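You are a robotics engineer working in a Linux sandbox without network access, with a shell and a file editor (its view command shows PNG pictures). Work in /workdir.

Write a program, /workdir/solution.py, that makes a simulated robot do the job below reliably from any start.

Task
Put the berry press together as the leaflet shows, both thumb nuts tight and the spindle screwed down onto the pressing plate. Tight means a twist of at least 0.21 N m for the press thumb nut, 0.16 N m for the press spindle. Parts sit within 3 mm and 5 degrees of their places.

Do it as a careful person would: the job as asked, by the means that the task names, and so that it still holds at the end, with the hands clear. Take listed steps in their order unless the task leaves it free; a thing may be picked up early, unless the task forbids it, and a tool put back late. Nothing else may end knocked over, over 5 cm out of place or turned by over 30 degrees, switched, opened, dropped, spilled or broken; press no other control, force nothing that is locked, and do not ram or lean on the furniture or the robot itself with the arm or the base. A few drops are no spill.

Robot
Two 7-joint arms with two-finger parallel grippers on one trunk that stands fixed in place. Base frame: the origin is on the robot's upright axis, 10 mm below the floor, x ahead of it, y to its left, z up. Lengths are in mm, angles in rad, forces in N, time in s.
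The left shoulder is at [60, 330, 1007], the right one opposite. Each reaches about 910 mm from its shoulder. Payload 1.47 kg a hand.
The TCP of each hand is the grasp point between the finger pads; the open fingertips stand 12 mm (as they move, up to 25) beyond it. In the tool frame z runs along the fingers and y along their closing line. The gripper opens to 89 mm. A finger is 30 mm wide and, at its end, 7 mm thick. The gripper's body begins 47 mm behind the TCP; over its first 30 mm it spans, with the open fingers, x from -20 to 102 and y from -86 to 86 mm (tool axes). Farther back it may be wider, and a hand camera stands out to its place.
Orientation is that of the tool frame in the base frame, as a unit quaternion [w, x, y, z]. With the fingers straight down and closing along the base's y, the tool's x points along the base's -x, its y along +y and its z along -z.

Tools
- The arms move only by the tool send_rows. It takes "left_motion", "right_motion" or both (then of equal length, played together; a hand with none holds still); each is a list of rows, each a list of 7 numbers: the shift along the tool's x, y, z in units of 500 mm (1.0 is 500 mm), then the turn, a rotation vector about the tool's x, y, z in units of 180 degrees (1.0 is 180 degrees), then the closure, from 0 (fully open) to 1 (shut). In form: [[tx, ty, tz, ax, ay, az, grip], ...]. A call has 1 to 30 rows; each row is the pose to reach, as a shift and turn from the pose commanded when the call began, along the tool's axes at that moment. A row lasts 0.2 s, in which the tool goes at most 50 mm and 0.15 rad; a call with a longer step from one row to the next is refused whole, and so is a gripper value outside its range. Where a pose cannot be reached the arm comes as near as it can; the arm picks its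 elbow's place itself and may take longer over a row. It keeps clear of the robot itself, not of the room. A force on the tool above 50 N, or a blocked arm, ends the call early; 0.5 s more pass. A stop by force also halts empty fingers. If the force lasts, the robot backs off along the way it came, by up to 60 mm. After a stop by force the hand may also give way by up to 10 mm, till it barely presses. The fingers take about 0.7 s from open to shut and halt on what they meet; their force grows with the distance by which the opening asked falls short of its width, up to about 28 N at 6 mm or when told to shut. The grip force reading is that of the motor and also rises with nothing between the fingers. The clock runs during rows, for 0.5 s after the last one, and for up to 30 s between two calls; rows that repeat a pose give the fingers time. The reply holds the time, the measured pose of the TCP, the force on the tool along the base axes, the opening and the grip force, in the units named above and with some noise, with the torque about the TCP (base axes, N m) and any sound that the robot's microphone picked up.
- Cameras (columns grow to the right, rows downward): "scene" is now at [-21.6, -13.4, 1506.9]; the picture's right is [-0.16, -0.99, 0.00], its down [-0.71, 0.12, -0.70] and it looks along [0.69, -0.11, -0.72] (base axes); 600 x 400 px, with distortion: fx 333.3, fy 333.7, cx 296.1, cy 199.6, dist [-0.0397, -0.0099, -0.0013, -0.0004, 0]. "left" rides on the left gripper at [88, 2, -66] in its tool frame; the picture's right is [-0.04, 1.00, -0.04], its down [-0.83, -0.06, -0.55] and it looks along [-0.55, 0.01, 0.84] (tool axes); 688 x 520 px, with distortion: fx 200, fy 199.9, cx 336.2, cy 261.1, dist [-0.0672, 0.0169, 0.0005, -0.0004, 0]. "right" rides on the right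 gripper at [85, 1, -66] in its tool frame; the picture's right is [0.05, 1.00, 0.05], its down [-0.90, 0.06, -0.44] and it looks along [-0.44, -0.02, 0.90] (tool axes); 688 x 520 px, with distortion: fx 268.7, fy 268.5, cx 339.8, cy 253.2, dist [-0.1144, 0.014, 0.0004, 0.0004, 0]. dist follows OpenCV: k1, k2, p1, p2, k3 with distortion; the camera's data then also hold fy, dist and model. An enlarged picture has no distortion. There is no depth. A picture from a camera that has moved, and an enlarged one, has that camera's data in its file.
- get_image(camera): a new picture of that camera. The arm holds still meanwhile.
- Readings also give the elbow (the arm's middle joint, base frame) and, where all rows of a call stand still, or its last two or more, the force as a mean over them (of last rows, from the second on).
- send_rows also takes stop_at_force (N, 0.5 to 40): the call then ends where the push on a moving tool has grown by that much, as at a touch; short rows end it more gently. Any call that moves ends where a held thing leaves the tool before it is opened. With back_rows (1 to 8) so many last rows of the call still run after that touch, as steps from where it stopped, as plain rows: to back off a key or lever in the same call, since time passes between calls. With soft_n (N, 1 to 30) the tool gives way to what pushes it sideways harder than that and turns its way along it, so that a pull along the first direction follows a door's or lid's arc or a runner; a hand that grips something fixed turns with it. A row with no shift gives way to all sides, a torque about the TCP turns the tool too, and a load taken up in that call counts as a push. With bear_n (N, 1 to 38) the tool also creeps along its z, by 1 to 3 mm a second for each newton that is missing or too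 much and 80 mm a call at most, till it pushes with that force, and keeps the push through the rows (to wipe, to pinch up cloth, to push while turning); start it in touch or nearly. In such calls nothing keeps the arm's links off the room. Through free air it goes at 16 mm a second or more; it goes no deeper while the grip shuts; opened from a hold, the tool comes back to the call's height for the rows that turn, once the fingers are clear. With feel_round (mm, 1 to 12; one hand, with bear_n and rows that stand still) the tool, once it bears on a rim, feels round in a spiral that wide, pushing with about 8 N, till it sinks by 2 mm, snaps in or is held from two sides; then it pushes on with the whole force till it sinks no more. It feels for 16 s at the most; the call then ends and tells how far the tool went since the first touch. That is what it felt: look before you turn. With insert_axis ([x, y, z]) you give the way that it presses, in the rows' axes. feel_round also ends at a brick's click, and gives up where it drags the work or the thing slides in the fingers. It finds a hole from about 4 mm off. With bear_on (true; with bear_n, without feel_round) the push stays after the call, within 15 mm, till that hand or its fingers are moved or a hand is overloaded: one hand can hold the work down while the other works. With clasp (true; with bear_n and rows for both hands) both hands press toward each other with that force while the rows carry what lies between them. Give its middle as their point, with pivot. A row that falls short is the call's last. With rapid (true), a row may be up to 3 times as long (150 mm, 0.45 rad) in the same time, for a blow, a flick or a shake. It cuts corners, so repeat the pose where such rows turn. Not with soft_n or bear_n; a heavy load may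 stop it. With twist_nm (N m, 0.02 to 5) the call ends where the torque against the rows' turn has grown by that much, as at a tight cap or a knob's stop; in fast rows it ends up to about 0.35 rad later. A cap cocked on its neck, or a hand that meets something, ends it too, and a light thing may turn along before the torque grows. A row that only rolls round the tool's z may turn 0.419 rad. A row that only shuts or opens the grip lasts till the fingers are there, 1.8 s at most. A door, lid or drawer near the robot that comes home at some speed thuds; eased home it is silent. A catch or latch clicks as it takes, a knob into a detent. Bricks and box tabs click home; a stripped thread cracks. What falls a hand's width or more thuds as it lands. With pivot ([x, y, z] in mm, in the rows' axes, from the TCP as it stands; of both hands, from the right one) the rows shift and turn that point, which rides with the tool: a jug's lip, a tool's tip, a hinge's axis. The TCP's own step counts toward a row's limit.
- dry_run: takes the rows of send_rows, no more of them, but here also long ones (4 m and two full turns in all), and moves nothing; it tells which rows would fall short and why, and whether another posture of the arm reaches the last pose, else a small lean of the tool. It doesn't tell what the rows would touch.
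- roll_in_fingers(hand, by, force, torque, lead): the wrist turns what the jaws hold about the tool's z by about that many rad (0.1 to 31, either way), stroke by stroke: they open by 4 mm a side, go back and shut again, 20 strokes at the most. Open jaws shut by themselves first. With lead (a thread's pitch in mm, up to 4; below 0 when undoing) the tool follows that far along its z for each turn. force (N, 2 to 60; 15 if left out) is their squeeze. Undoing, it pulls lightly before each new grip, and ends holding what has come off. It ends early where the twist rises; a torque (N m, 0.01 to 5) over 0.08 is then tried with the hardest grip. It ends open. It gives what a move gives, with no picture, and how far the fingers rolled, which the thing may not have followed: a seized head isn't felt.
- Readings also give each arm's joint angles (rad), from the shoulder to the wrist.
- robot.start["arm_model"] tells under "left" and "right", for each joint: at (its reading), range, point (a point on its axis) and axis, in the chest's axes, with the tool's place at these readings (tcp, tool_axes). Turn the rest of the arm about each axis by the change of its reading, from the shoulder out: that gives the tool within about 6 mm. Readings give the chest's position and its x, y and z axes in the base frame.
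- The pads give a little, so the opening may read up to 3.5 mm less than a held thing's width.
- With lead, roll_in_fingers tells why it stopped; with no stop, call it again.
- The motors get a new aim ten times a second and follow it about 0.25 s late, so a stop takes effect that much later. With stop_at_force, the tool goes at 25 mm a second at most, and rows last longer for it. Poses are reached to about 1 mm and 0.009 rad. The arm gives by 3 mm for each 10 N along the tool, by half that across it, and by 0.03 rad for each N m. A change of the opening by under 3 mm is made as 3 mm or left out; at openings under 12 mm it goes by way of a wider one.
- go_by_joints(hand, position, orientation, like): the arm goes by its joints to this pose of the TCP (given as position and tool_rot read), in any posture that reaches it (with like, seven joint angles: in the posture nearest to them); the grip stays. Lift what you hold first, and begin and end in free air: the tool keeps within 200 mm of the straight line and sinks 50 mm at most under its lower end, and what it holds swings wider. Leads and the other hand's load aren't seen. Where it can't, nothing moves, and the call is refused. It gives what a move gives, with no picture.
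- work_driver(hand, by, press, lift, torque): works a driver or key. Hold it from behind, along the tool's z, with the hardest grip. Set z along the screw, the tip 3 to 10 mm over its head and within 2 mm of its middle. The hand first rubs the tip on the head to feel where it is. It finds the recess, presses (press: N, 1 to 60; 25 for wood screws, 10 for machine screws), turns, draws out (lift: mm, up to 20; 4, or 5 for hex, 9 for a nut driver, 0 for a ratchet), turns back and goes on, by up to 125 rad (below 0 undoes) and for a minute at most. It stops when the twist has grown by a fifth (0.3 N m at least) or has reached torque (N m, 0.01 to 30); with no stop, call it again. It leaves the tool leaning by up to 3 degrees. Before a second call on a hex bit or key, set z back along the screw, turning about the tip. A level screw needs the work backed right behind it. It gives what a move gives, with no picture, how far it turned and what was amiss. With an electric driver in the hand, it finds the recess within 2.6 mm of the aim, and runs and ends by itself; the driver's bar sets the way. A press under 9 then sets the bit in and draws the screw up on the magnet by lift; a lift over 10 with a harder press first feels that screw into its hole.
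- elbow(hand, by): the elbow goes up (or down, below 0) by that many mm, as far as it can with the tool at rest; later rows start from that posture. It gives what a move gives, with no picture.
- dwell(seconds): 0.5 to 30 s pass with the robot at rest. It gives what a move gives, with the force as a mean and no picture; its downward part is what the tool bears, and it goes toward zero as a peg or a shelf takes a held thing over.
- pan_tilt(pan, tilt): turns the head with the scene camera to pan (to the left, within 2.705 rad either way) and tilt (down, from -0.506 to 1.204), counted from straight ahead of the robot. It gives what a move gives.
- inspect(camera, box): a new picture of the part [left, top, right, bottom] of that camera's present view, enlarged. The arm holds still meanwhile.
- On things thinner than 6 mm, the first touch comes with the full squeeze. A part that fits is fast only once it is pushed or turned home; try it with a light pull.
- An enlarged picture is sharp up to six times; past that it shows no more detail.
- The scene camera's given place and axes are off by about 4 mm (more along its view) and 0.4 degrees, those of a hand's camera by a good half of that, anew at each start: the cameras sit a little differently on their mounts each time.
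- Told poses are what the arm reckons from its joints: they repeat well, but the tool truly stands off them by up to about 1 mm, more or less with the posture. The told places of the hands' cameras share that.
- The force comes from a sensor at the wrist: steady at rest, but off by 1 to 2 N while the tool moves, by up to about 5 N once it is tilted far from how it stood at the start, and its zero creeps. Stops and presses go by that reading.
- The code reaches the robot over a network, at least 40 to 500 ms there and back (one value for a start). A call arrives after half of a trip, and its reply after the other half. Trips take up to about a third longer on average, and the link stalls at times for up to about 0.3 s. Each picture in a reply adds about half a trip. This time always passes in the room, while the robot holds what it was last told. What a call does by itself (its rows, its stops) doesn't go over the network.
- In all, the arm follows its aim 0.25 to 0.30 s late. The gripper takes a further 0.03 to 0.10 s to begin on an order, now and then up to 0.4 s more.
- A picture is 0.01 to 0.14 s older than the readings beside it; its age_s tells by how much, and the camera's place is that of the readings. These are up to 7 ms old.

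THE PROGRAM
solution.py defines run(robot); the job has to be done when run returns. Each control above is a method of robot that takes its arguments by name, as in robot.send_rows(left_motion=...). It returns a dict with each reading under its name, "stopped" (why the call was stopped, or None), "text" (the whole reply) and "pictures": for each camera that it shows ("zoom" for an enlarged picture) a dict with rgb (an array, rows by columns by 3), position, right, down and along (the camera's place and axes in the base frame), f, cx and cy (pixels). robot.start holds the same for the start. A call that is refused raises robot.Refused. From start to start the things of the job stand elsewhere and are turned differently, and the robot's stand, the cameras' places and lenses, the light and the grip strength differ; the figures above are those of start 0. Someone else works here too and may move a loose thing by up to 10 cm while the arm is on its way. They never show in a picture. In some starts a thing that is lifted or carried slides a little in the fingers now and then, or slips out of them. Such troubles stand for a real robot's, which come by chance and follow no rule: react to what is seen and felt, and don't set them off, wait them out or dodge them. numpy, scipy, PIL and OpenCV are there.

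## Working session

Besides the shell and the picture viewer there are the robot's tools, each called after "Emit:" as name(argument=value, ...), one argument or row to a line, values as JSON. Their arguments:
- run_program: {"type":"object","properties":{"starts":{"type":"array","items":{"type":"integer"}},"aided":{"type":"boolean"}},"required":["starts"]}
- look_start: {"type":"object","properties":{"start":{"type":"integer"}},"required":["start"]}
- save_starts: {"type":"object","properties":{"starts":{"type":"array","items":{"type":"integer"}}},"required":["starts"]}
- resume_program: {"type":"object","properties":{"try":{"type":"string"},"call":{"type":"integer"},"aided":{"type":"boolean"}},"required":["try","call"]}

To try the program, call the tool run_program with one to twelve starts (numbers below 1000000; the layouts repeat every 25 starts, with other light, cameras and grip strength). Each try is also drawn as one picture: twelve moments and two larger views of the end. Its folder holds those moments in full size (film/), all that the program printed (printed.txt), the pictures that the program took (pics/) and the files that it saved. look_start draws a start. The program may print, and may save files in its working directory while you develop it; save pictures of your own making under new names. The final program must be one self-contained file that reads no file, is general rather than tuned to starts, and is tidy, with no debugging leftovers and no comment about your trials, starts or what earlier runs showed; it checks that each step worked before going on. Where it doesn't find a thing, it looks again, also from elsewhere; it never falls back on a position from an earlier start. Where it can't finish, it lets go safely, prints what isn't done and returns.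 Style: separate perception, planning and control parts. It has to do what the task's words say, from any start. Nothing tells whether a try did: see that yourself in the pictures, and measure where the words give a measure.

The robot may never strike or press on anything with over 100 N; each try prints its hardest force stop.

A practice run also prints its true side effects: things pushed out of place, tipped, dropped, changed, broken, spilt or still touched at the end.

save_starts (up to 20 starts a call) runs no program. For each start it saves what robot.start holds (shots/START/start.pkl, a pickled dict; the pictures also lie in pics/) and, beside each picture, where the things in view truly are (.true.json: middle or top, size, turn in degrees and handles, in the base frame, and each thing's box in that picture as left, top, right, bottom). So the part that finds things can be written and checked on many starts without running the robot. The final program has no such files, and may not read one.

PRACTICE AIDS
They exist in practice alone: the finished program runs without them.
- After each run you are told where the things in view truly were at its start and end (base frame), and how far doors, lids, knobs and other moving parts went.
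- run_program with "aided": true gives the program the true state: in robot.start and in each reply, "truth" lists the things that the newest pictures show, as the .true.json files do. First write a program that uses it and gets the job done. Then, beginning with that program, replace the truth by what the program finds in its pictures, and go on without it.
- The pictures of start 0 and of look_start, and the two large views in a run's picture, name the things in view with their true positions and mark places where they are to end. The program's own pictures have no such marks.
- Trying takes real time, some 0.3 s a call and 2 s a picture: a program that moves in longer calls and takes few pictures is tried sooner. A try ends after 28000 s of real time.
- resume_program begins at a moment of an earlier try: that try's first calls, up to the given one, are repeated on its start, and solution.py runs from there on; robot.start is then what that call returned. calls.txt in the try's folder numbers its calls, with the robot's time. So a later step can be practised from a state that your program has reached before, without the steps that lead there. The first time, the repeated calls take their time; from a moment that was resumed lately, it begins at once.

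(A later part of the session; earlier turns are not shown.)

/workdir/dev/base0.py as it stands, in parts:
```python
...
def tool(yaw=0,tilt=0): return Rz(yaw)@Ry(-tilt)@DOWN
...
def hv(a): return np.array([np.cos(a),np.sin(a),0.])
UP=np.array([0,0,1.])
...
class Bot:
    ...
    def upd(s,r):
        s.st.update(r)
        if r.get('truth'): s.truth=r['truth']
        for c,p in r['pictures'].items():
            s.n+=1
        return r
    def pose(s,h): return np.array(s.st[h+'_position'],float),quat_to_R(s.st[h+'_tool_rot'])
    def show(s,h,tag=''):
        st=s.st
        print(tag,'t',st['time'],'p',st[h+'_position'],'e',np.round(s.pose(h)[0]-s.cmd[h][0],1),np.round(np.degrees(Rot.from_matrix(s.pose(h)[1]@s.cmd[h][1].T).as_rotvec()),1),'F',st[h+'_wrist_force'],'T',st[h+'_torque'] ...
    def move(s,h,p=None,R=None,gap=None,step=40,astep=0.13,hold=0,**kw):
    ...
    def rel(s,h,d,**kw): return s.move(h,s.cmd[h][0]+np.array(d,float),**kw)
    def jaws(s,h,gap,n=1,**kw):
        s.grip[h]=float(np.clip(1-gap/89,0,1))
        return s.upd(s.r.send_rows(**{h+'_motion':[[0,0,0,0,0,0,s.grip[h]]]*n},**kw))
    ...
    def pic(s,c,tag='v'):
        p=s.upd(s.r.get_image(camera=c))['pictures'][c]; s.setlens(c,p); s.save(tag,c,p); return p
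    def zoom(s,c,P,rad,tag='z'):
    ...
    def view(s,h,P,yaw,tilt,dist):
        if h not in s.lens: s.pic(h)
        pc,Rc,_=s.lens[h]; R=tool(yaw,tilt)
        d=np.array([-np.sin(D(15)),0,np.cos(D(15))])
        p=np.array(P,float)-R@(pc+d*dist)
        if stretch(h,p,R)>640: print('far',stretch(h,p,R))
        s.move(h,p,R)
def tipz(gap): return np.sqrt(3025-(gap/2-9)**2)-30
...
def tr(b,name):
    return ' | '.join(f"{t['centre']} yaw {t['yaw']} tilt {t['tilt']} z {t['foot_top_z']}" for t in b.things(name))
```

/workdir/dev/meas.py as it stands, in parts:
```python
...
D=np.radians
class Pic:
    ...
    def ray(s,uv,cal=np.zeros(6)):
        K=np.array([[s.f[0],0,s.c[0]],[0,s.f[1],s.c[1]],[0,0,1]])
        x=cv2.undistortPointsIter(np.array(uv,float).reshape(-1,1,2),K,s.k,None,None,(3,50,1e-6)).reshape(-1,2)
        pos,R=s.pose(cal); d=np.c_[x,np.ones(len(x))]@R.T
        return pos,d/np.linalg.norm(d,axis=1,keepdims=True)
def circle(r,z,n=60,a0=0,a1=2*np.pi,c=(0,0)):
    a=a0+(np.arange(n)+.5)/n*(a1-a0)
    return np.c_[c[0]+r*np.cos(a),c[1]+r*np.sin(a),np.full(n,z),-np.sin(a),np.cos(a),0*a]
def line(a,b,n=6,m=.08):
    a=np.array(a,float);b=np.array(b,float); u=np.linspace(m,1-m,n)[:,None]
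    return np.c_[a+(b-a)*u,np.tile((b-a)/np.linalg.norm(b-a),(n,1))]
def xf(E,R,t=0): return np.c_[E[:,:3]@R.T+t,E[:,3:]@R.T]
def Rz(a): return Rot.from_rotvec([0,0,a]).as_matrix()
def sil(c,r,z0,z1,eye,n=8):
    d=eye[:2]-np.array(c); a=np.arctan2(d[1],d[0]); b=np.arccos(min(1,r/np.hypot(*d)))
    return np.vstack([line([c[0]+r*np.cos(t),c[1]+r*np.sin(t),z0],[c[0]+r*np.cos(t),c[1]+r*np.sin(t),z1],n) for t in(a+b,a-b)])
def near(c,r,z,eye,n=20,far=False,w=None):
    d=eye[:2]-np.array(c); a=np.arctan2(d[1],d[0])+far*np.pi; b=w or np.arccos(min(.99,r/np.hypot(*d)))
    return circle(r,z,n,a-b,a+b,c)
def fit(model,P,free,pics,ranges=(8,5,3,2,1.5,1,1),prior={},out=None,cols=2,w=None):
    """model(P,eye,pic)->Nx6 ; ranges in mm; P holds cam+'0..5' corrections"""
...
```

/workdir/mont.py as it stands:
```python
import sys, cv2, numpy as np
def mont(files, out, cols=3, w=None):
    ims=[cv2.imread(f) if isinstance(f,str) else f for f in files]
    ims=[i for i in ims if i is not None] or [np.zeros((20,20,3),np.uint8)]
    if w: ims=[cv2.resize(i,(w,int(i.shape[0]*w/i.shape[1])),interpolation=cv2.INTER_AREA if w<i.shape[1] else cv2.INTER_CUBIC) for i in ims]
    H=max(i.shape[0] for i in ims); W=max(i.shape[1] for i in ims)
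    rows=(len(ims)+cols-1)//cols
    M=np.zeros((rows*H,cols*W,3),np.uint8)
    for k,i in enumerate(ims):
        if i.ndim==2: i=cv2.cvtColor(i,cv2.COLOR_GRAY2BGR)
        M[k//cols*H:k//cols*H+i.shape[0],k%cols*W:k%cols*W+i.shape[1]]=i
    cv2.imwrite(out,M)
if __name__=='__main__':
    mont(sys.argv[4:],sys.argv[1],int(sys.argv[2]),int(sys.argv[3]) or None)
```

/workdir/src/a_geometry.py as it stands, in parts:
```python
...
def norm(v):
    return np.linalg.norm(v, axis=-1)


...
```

View /workdir/v/a.png

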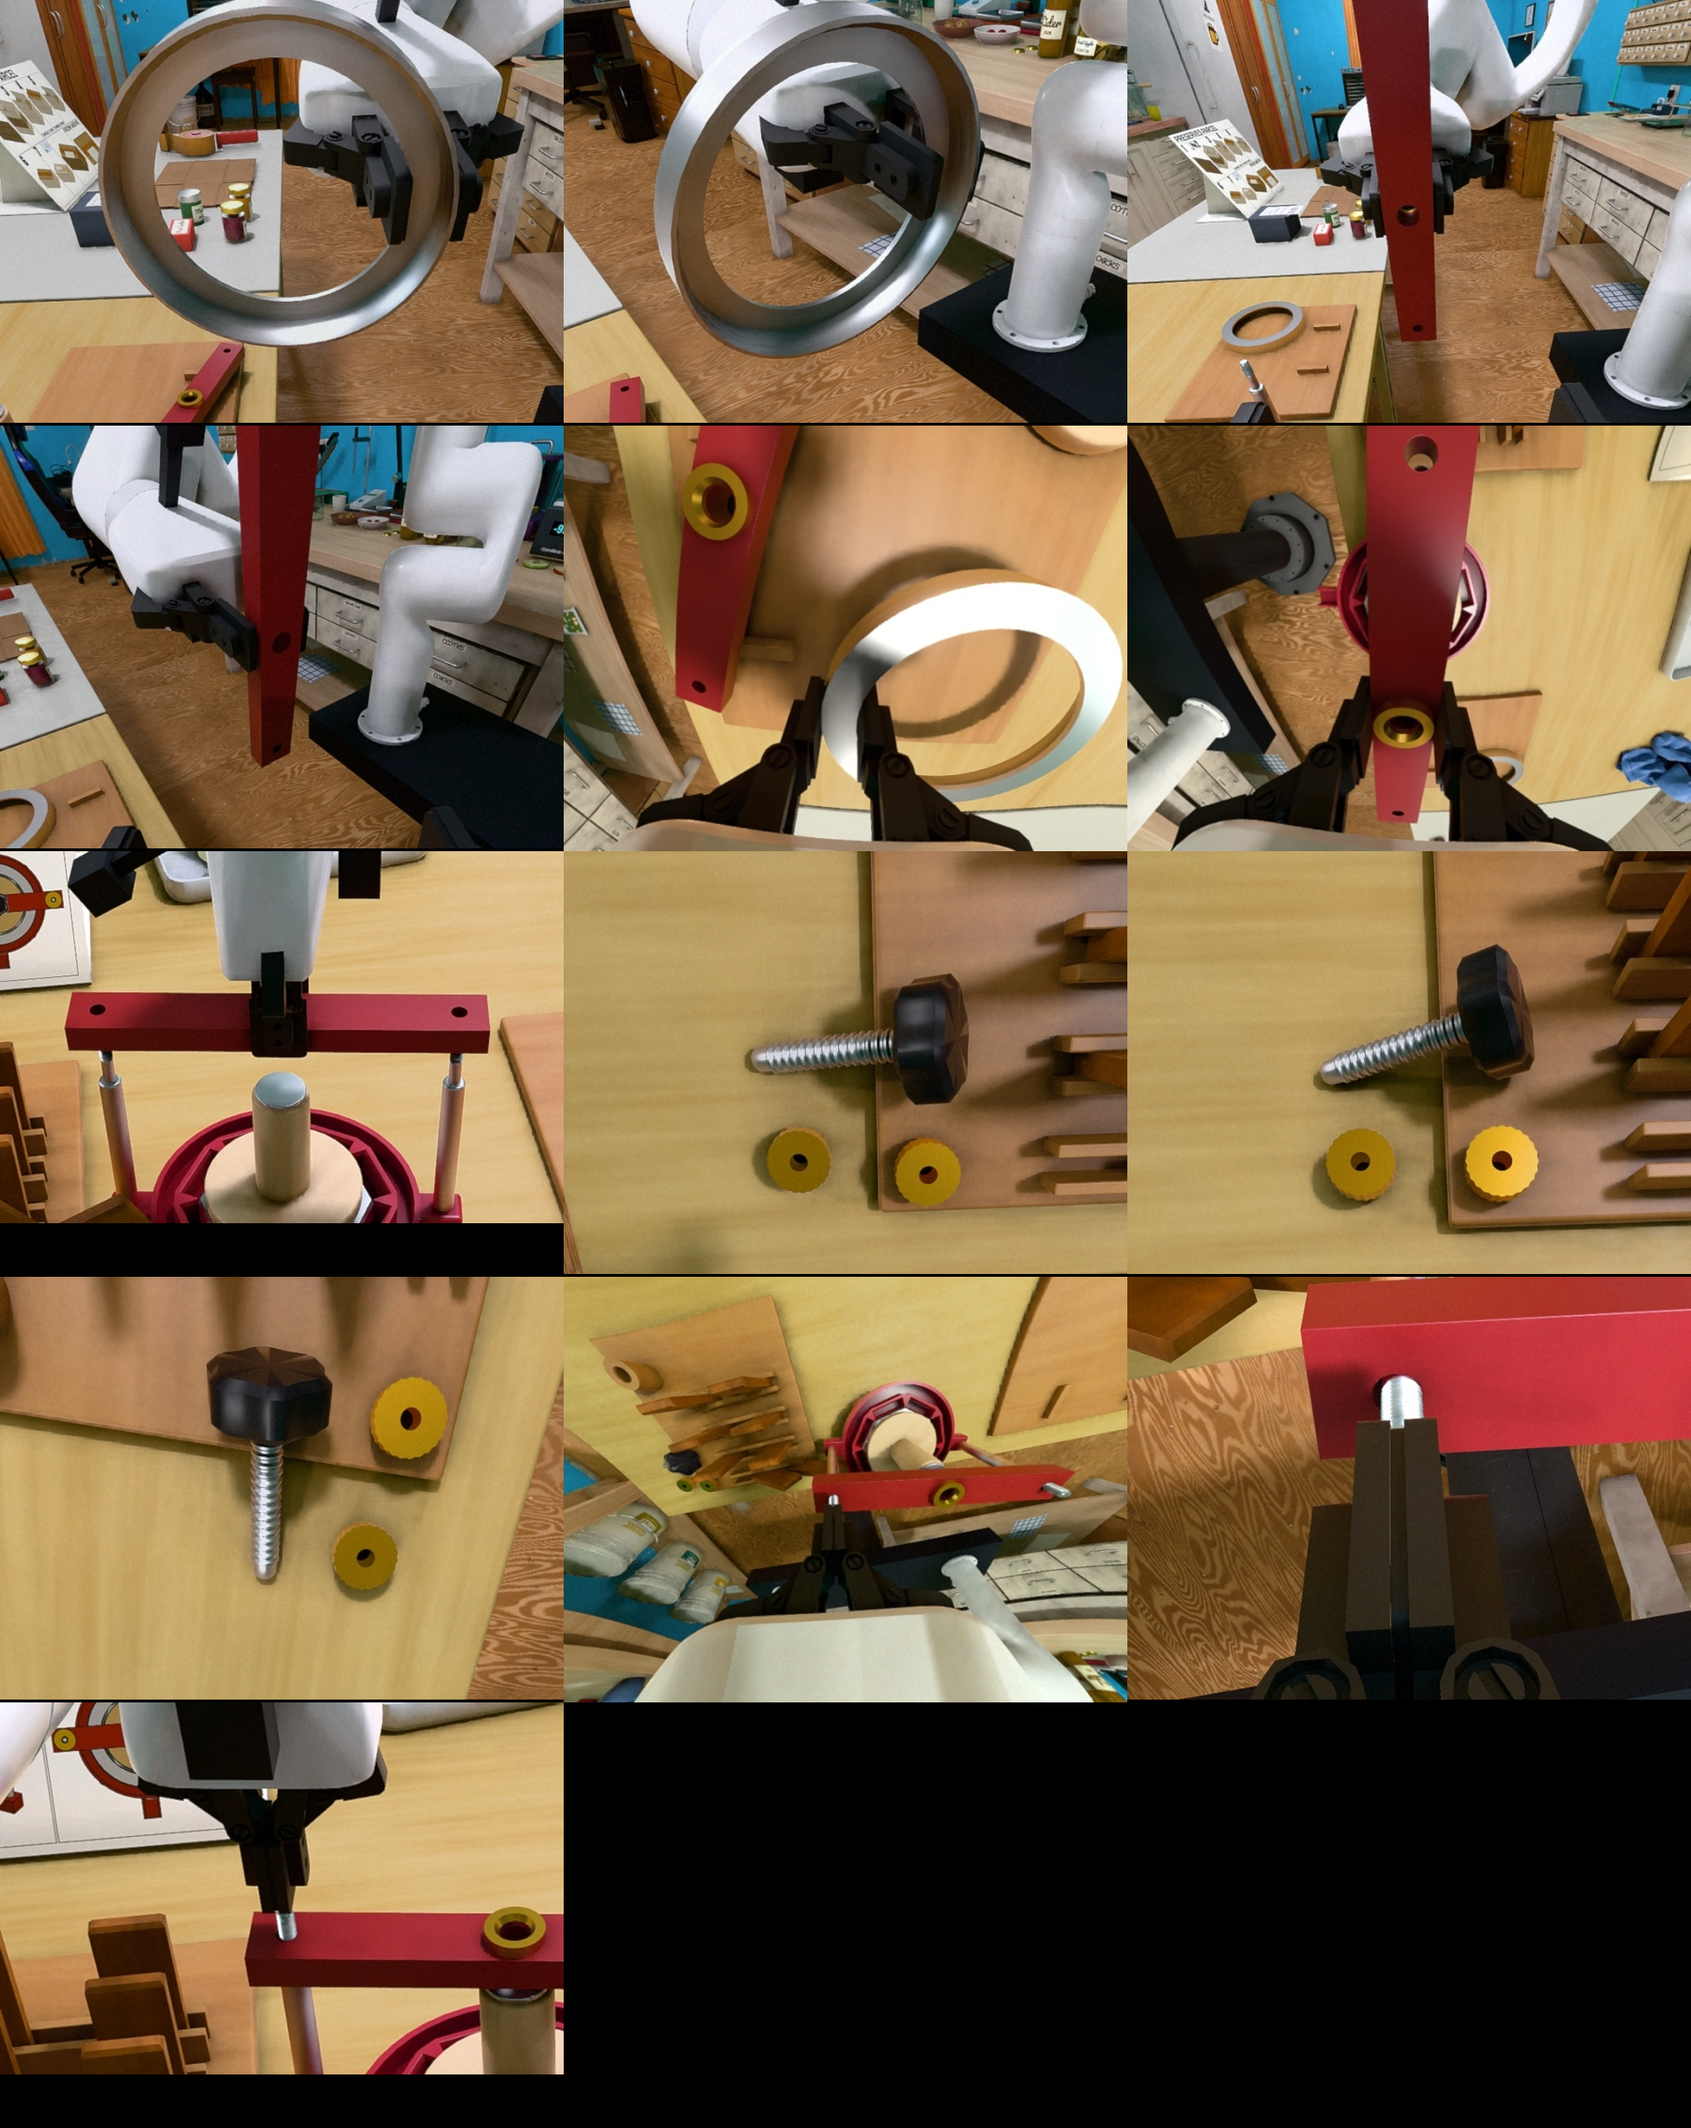

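```bash
cd /workdir && python3 mont.py v/b.png 3 600 runs/013_start0/010_v_scene.jpg runs/012_start0/*grip*.jpg runs/011_start0/012_hover_scene.jpg
```

```text
(no output)
```

View /workdir/v/b.png

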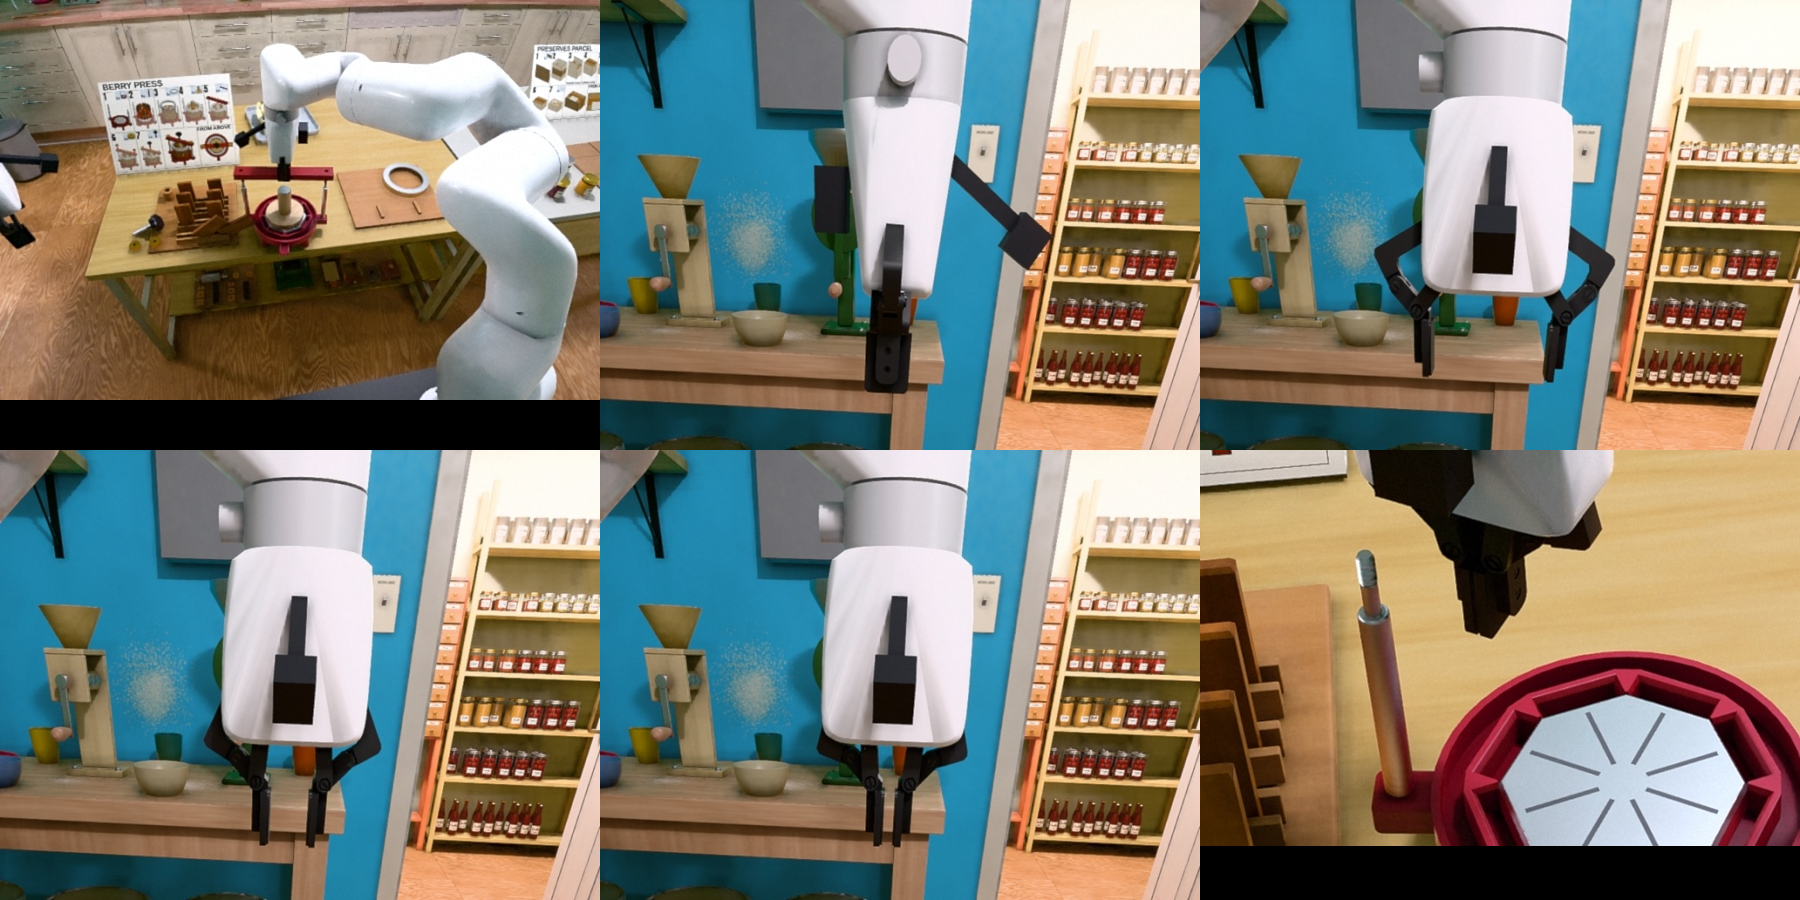

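```bash
cd /workdir/dev && cat > m5.py <<'EOF'
from meas import *
P0=pickle.load(open('P0.pkl','rb')); C={k:v for k,v in P0.items() if k[:-1] in('left','right','scene')}
def L(*n): return [Pic(glob.glob(f'../runs/013_start0/{i:03d}*.pkl')[0],.5) for i in n]
def tri(obs):
    A=0;b=0
    for n,uv in obs:
        p=L(n)[0]; o,d=p.ray(np.array(uv)*p.rgb.shape[1]/571,np.array([C['left%d'%i] for i in range(6)])); M=np.eye(3)-np.outer(d[0],d[0]); A=A+M; b=b+M@o
    return np.linalg.solve(A,b)
tip=tri([(13,(760-571,1074-862)),(14,(1338-1142,1088-862)),(15,(268,1600-1293))])
top=tri([(13,(965-571,1052-862)),(14,(1540-1142,1018-862)),(15,(271,1385-1293))])
print(tip,top,np.linalg.norm(top-tip))
def sp(P,eye,p):
    R=Rz(D(P['yaw']))@Rot.from_rotvec([0,D(P['tilt']),0]).as_matrix()@Rz(D(P['roll'])); t=np.array([P['x'],P['y'],P['z']]); e=R.T@(eye-t)
    E=[sil((0,0),P['r'],14,62,e,14),sil((0,0),P['r0'],3,8,e,3),near((0,0),P['rt'],0,e,5,w=1)]
    for k in range(12):
        a,b=[np.array([np.cos(j*np.pi/6),np.sin(j*np.pi/6),0])*(P['ko'] if j%2==0 else P['ki']) for j in(k,k+1)]
        n=np.cross(b-a,[0,0,1]); Z=np.array([0,0,1.])
        if n@(e-a)>0: E+=[line(a*P['f0']+Z*P['z0'],b*P['f0']+Z*P['z0'],3),line(a+Z*P['z1'],b+Z*P['z1'],3)]
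        else: E+=[line(a*P['f']+Z*P['z2'],b*P['f']+Z*P['z2'],6)]
    return xf(np.vstack(E),R,t)
d=top-tip
P=dict(C,x=tip[0],y=tip[1],z=tip[2],yaw=np.degrees(np.arctan2(d[1],d[0])),tilt=np.degrees(np.arccos(d[2]/np.linalg.norm(d))),roll=30,r=6,r0=5.5,rt=4,ko=24,ki=20,z0=74,z1=89,z2=94,f=.85,f0=1)
P=fit(sp,P,[k for k in P if k not in C and k!='f0'],L(13,14,15),ranges=(3,2,1.5,1.5,1,1),prior=dict(f=.05,rt=1),out='../v/a.png',cols=3,w=620)
print(Rz(D(P['yaw']))@Rot.from_rotvec([0,D(P['tilt']),0]).as_matrix()[:,2])
def hoop(P,eye,p):
    t,R=p.d['pose']['right']; R2=R@Rot.from_rotvec([P['a']/100,P['b']/100,0]).as_matrix(); t=t+R@np.array([P['x'],P['y'],P['z']]); e=R2.T@(eye-t)
    return xf(np.vstack([circle(P['ro'],0),circle(P['r1'],0),circle(55.14,P['z3']),near((0,0),P['r2'],P['z2'],e,far=True,w=1.2),near((0,0),P['r3'],P['z3'],e,far=True,w=1.2)]),R2,t)
P=dict(C,x=0,y=63.5,z=28,a=0,b=0,ro=74,r1=72,r2=68,r3=68,z2=-8,z3=-16)
P=fit(hoop,P,['x','y','z','a','b'],L(3,4),ranges=(6,4,3,2))
P=fit(hoop,P,[k for k in P if k not in C],L(3,4),ranges=(3,2,1.5,1.5,1,1),out='../v/b.png',w=930)
EOF
python3 m5.py; cd ..; python3 -c "
import cv2,numpy as np
cv2.imwrite('v/a.png',np.vstack([cv2.imread('v/a.png'),cv2.imread('v/b.png')]))"; tail -3 runs/013_start0/calls.txt
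```

```text
[644.29826669 353.10977716 754.59522886] [650.40025217 265.80697052 792.8552014 ] 95.51355806364701
inl 0.497 med 0.703 x=643.93 y=353.83(0.5) z=752.13(0.3) yaw=-86.02 tilt=66.03 roll=29.53(0.4) r=6.56 r0=5.48 rt=4.23(0.6) ko=23.36 ki=18.74 z0=75.33(0.6) z1=90.59(0.6) z2=96.86(0.6) f=0.86
[ 0.06339043 -0.91155396  0.40626473]
inl 0.384 med 1.006 x=-1.46 y=65.15 z=21.67 a=-5.44 b=-0.38
inl 0.639 med 0.394 x=-0.52 y=65.99 z=23.26 a=-6.01 b=0.82 ro=73.24 r1=71.29 r2=70.25(0.4) r3=68.42 z2=-12.63(0.4) z3=-15.82
171 338.7 s inspect
172 341.2 s send_rows
173 341.5 s get_image
```

View /workdir/v/a.png

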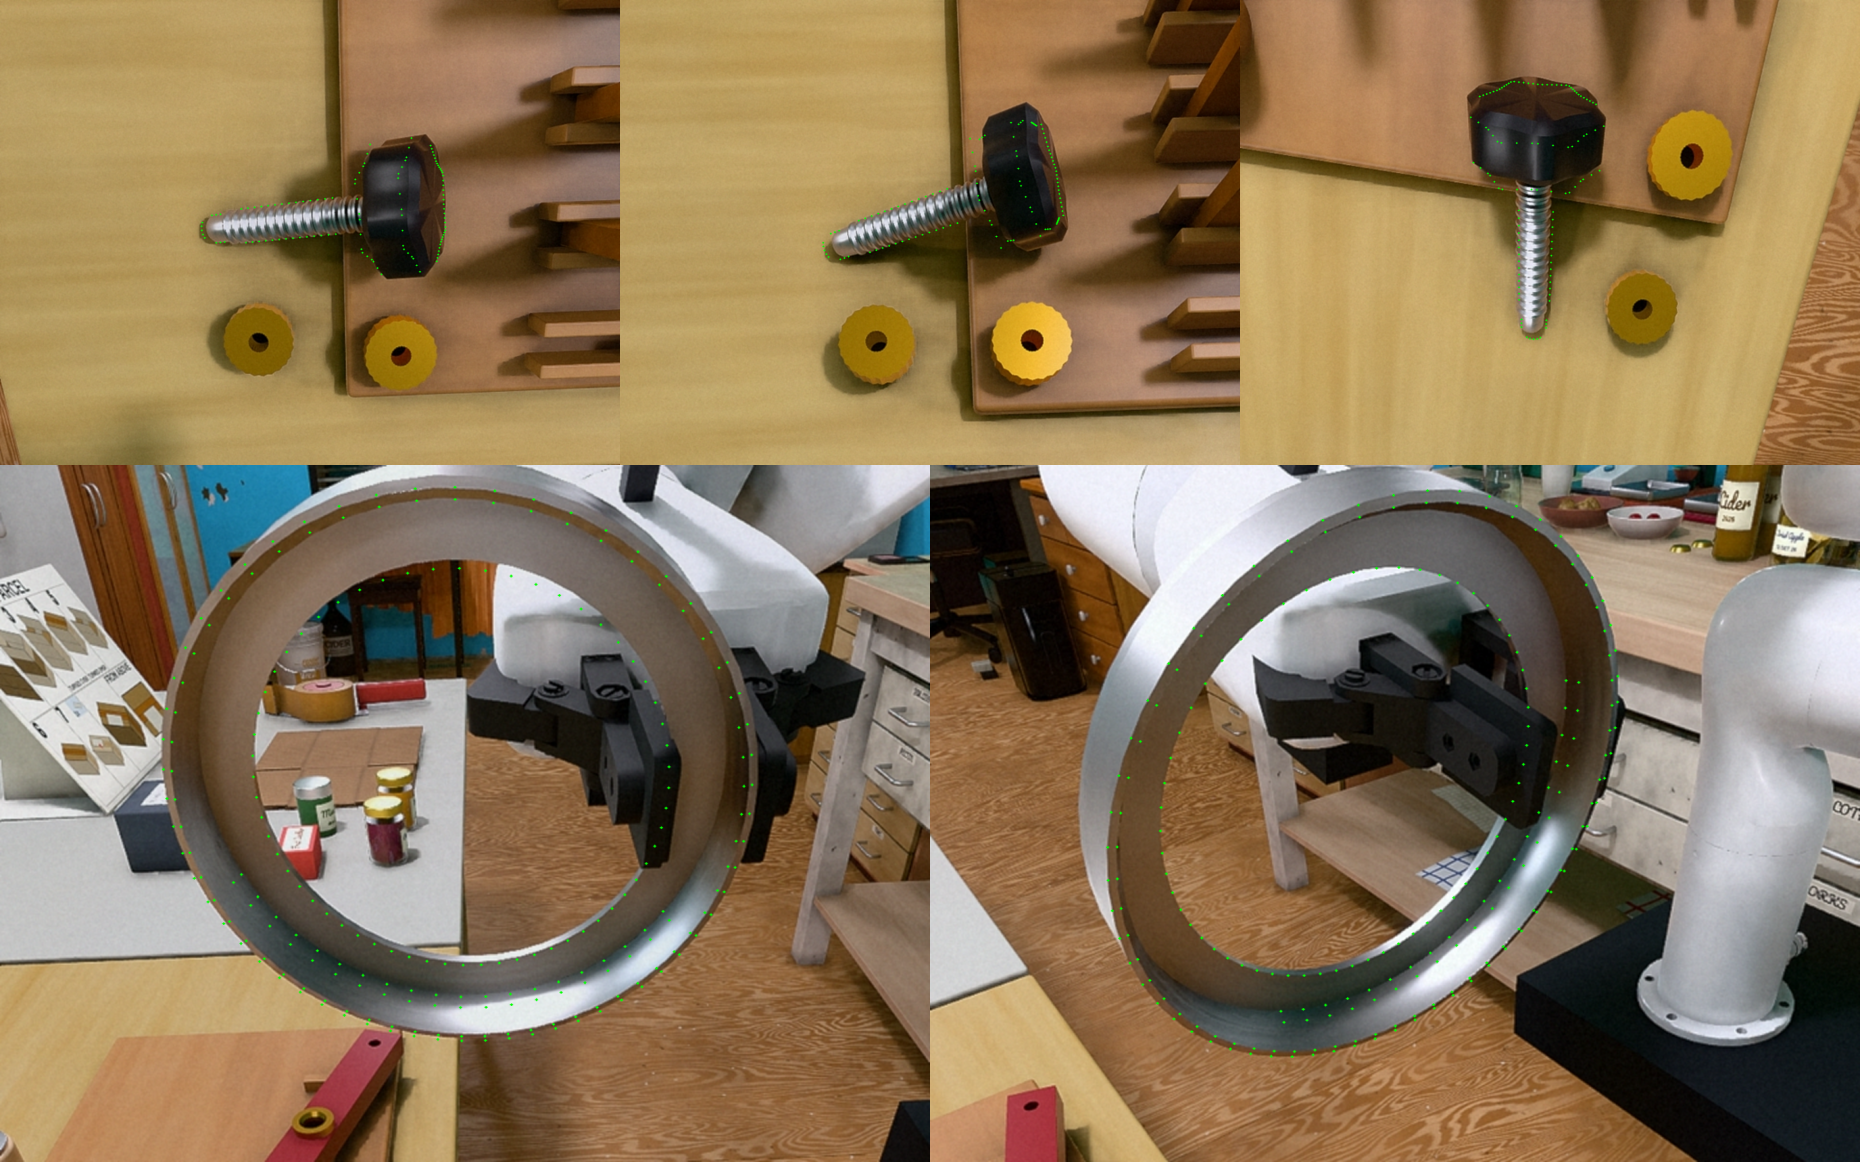

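```bash
cd /workdir
cat > dev/t7.py <<'EOF'
def run(robot):
    b=Bot(robot); h='left'
    c=np.array([594.3,-87.6,748.4]); fw=D(-10.25)
    b.rel(h,UP*40)
    def screw(h,by,**kw):
        t=time.time(); t0=b.st['time']
        r=b.upd(robot.roll_in_fingers(hand=h,by=by,**kw)); b.cmd[h]=b.pose(h); b.grip[h]=1-b.st[h+'_finger_gap']/89; b.show(h,'roll')
        print('   ',round(time.time()-t),r['stopped'],{k:v for k,v in r.items() if not any(w in k for w in('left_','right_','text','truth','pictures','chest','head','time','stopped'))}); return r
    R=tool(D(-90)); p=np.array([598,335.6,753+tipz(30)])
    b.move(h,p+UP*230,R,gap=50); b.move(h,p+UP*25); b.move(h,p,stop_at_force=6); b.jaws(h,0,3); b.show(h,'nut grip')
    b.rel(h,UP*30,step=10); b.rel(h,UP*200)
    q=c+hv(fw+D(90))*104.1+UP*(202+tipz(30)+3); R=tool(D(-10))
    b.move(h,q+UP*25,R); b.move(h,q+UP*8,hold=2); b.pic(h,'nuthover'); b.zoom(h,q-UP*20,35,'nuthover'); b.zoom('scene',q-UP*20,35,'nuthover')
    b.move(h,q-UP*15,stop_at_force=3,step=2); b.show(h,'nut down'); print('dz',b.pose(h)[0][2]-q[2]); b.pic(h,'nuton'); print(tr(b,'press thumb nut'))
    r=b.move(h,hold=6,bear_n=4); b.show(h,'bear'); print('dz',b.pose(h)[0][2]-q[2])
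    r=screw(h,6.28,lead=2,torque=0.3); print(r['text'][:300]); b.pic(h,'nutroll'); print(tr(b,'press thumb nut'))
    for k in range(2):
        r=screw(h,25,lead=2,torque=0.3); print(r['text'][:300]); b.pic(h,'nutroll'); print(tr(b,'press thumb nut'))
    b.jaws(h,55); b.rel(h,UP*60); b.zoom('scene',q-UP*20,35,'nutdone')
    # spindle by the knob, tool square to its axis
    u=np.array([0.0634,-0.9116,0.4063]); tip=np.array([644.3,353,753.5]); knob=tip+u*84
    R=tool(np.arctan2(-u[1],-u[0]),D(0)); p=knob-R[:,2]*14
    b.move(h,p+UP*230,R,gap=70); b.move(h,p+UP*35); b.pic(h,'sp'); b.move(h,p,stop_at_force=6); b.jaws(h,0,3); b.show(h,'sp grip')
    b.rel(h,UP*30,step=10,hold=3); b.show(h,'sp up'); b.rel(h,UP*200); b.pic(h,'sp'); print(tr(b,'press spindle'))
    ut=R.T@u; tt=R.T@(tip-p)
    R=tool(D(-75),D(66)); print(R@ut)
    for k,yaw in enumerate((-75,-105)):
        R=tool(D(yaw),D(66)); b.move(h,[520,60,1060],R); P=b.cmd[h][0]+R@(tt+ut*50)
        b.zoom(h,P,65,'spheld'); b.zoom('scene',P,60,'spheld')
        b.view('right',P,D(80),D(75 if k else 40),220); b.zoom('right',P,60,'spheld')
    b.move('right',[420,-430,1080],tool(D(60),0))
    R=tool(D(-85),D(66)); q=c+UP*193-R@tt
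    b.move(h,q+UP*30,R); b.move(h,q+UP*8,hold=2); b.pic(h,'sphover'); b.zoom('scene',c+UP*230,60,'sphover'); print(tr(b,'press spindle'),b.st['left_joint angles'])
    b.move(h,q-UP*25,stop_at_force=3,step=2); b.show(h,'sp down'); print('dz',b.pose(h)[0][2]-q[2]); b.pic(h,'spon'); print(tr(b,'press spindle'))
    b.jaws(h,70,3); b.pic(h,'spon'); print(tr(b,'press spindle'))
    b.rel(h,-R[:,2]*70); b.move(h,[450,350,1080],tool(D(-60),0)); b.pic('scene'); print(tr(b,'press spindle'))
    b.zoom('scene',c+UP*230,60,'spon')
EOF
cat dev/base0.py dev/t7.py > solution.py
```

```text
(no output)
```

Emit:
resume_program(
  try="013_start0",
  call=173,
  aided=true,
)

```text
start 0: the program ran to its end; ended at 441 s after 58 calls; force stops 2, the hardest at 91 N; side effects: bp spindle was dropped, not set down; bp nut1 was dropped, not set down; bp beam was dropped, not set down; picture: runs/014_start0/film.png
truly, at the start (base frame, mm): press pan middle [842.0, -128.0, 850.0], turned -103.0 degrees; basket stave middle [590.0, 188.0, 811.0], turned 89.0 degrees; basket stave middle [588.0, 104.0, 811.0], turned 89.0 degrees; basket stave middle [634.0, 187.0, 811.0], turned 89.0 degrees; basket stave middle [632.0, 103.0, 811.0], turned 89.0 degrees; basket stave middle [679.0, 186.0, 811.0], turned -91.0 degrees; basket stave middle [677.0, 102.0, 811.0], turned -91.0 degrees; basket stave middle [724.0, 185.0, 811.0], turned -91.0 degrees; basket stave middle [722.0, 101.0, 811.0], turned -91.0 degrees; basket hoop middle [715.0, -503.0, 772.0], turned -91.0 degrees; pressing plate middle [759.0, -320.0, 813.0], turned 143.0 degrees; press beam middle [599.0, -409.0, 785.0], turned -109.0 degrees; press thumb nut middle [591.0, 275.0, 770.0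], turned -139.0 degrees; press thumb nut middle [597.0, 335.0, 758.0], turned -88.0 degrees; press spindle middle [656.0, 309.0, 772.0], turned 106.0 degrees
truly, at the end (base frame, mm): press pan middle [581.0, -79.0, 850.0], turned -105.0 degrees; basket stave middle [588.0, 125.0, 806.0], turned 88.0 degrees; basket stave middle [587.0, 54.0, 802.0], turned 88.0 degrees; basket stave middle [634.0, 187.0, 811.0], turned 89.0 degrees; basket stave middle [632.0, 103.0, 811.0], turned 89.0 degrees; basket stave middle [679.0, 186.0, 811.0], turned -91.0 degrees; basket stave middle [677.0, 102.0, 811.0], turned -91.0 degrees; basket stave middle [724.0, 185.0, 811.0], turned -91.0 degrees; basket stave middle [722.0, 101.0, 811.0], turned -91.0 degrees; basket hoop middle [715.0, -501.0, 772.0], turned -95.0 degrees; pressing plate middle [761.0, -319.0, 813.0], turned 143.0 degrees; press beam middle [719.0, -110.0, 766.0], turned -105.0 degrees; press thumb nut middle [591.0, 275.0, 770.0], turned -139.0 degrees; press spindle middle [635.0, -57.0, 825.0], turned 36.0 degrees; hoop board middle [675.0, -434.0, 762.0], turned -91.0 degrees; stave board middle [689.0, 171.0, 773.0], turned -91.0 degrees
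001, 0.996, -0.086, 0.0]
left_wrist_force: [-0.1, -0.2, 0.0]
left_mean force: [-0.08, 0.01, 0.39]
left_torque: [0.03, -0.02, 0.0]
left_finger_gap: 0.0
left_gripper_force: 22.8
left_joint angles: [0.787, 0.648, -0.447, 1.11, 0.264, 1.
[591.0, 275.0, 770.0] yaw -139.0 tilt 0 z [762.0, 778.0] | [659.0, 20.0, 764.0] yaw -171.0 tilt 90 z [744.0, 783.0]
roll t 383.3 p [614.1, 15.1, 994.0] e [0. 0. 0.] [0. 0. 0.] F [0.2, -0.1, 0.4] T [0.02, -0.04, 0.01] gap 0.0 gf 22.0 j7 0.215 stop thing
    5 the jaws are shut, and hold nothing {'fingers rolled': 0.0, 'strokes': 0}
time: 383.3
left_position: [614.1, 15.1, 994.0]
left_tool_rot: [-0.001, 0.996, -0.086, 0.0]
left_wrist_force: [0.2, -0.1, 0.4]
left_mean force: [0.11, -0.16, 0.0]
left_torque: [0.02, -0.04, 0.01]
left_finger_gap: 0.0
left_gripper_force: 22.0
left_joint angles: [0.787, 0.648, -0.447, 1.11, 0.264, 1.4
[591.0, 275.0, 770.0] yaw -139.0 tilt 0 z [762.0, 778.0] | [659.0, 20.0, 764.0] yaw -171.0 tilt 90 z [744.0, 783.0]
roll t 385.9 p [614.1, 15.1, 994.0] e [0. 0. 0.] [0. 0. 0.] F [0.2, -0.2, -0.1] T [0.03, 0.02, 0.01] gap 0.0 gf 22.1 j7 0.215 stop thing
    5 the jaws are shut, and hold nothing {'fingers rolled': 0.0, 'strokes': 0}
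time: 385.9
left_position: [614.1, 15.1, 994.0]
left_tool_rot: [-0.001, 0.996, -0.086, 0.0]
left_wrist_force: [0.2, -0.2, -0.1]
left_mean force: [0.17, -0.13, 0.04]
left_torque: [0.03, 0.02, 0.01]
left_finger_gap: 0.0
left_gripper_force: 22.1
left_joint angles: [0.787, 0.648, -0.447, 1.11, 0.264, 1.
[591.0, 275.0, 770.0] yaw -139.0 tilt 0 z [762.0, 778.0] | [659.0, 20.0, 764.0] yaw -171.0 tilt 90 z [744.0, 783.0]
sp grip t 399.4 p [649.5, 276.5, 801.5] e [-0.1  0.1 -0.1] [-0.2 -0.1 -0.2] F [0.2, -0.1, 0.1] T [0.04, 0.04, 0.03] gap 46.8 gf 27.9 j7 1.379 stop None
sp up t 401.5 p [649.2, 276.4, 831.3] e [-0.4 -0.  -0.3] [-0.2 -0.1 -0.2] F [-0.1, 0.0, -1.3] T [-0.01, -0.01, 0.0] gap 46.8 gf 27.8 j7 1.401 stop None
[647.0, 308.0, 1003.0] yaw 158.0 tilt 66 z [953.0, 1052.0]
[-0.1922638   0.71753827 -0.66954258]
[590.0, -46.0, 970.0] yaw 45.0 tilt 133 z [914.0, 1026.0] [0.738, 0.438, -0.527, 1.894, 1.609, 1.199, -2.271]
sp down t 432.5 p [588.5, -8.7, 953.6] e [0. 0. 0.] [0. 0. 0.] F [-0.4, -0.5, -0.1] T [-0.01, -0.07, 0.02] gap 46.8 gf 27.5 j7 -2.271 stop the force on the tool changed by as much
dz 62.74726376713261
[590.0, -46.0, 970.0] yaw 45.0 tilt 133 z [914.0, 1026.0]
[635.0, -57.0, 825.0] yaw 36.0 tilt 77 z [782.0, 868.0]
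[635.0, -57.0, 825.0] yaw 36.0 tilt 77 z [782.0, 868.0]
```

```bash
cd /workdir; head -12 runs/014_start0/printed.txt | cut -c1-250
```

```text
resync
nut grip t 346.0 p [598.2, 337.0, 778.1] e [0.2 1.4 0.4] [ 0.  -0.   0.2] F [0.2, -0.1, -0.3] T [0.02, 0.02, 0.0] gap 0.0 gf 21.2 j7 -1.85 stop None
nut down t 356.5 p [614.8, 15.1, 993.8] e [0. 0. 0.] [0. 0. 0.] F [0.5, -0.1, 0.5] T [0.03, 0.01, 0.01] gap 0.0 gf 22.3 j7 0.154 stop the force on the tool changed by as much
dz 15.728252268653364
[591.0, 275.0, 770.0] yaw -139.0 tilt 0 z [762.0, 778.0] | [659.0, 20.0, 764.0] yaw -171.0 tilt 90 z [744.0, 783.0]
bear t 359.2 p [614.8, 15.1, 993.7] e [0. 0. 0.] [0. 0. 0.] F [-0.7, 0.2, 3.9] T [0.03, 0.06, 0.01] gap 0.0 gf 21.5 j7 0.154 stop None
dz 15.628252268653455
roll t 380.5 p [614.1, 15.1, 993.9] e [0. 0. 0.] [0. 0. 0.] F [-0.1, -0.2, 0.0] T [0.03, -0.02, 0.0] gap 0.0 gf 22.8 j7 0.215 stop 
    36 the grip shut on nothing {'fingers rolled': 3.142, 'strokes': 2}
time: 380.5
left_position: [614.1, 15.1, 993.9]
left_tool_rot: [-0.001, 0.996, -0.086, 0.0]
```

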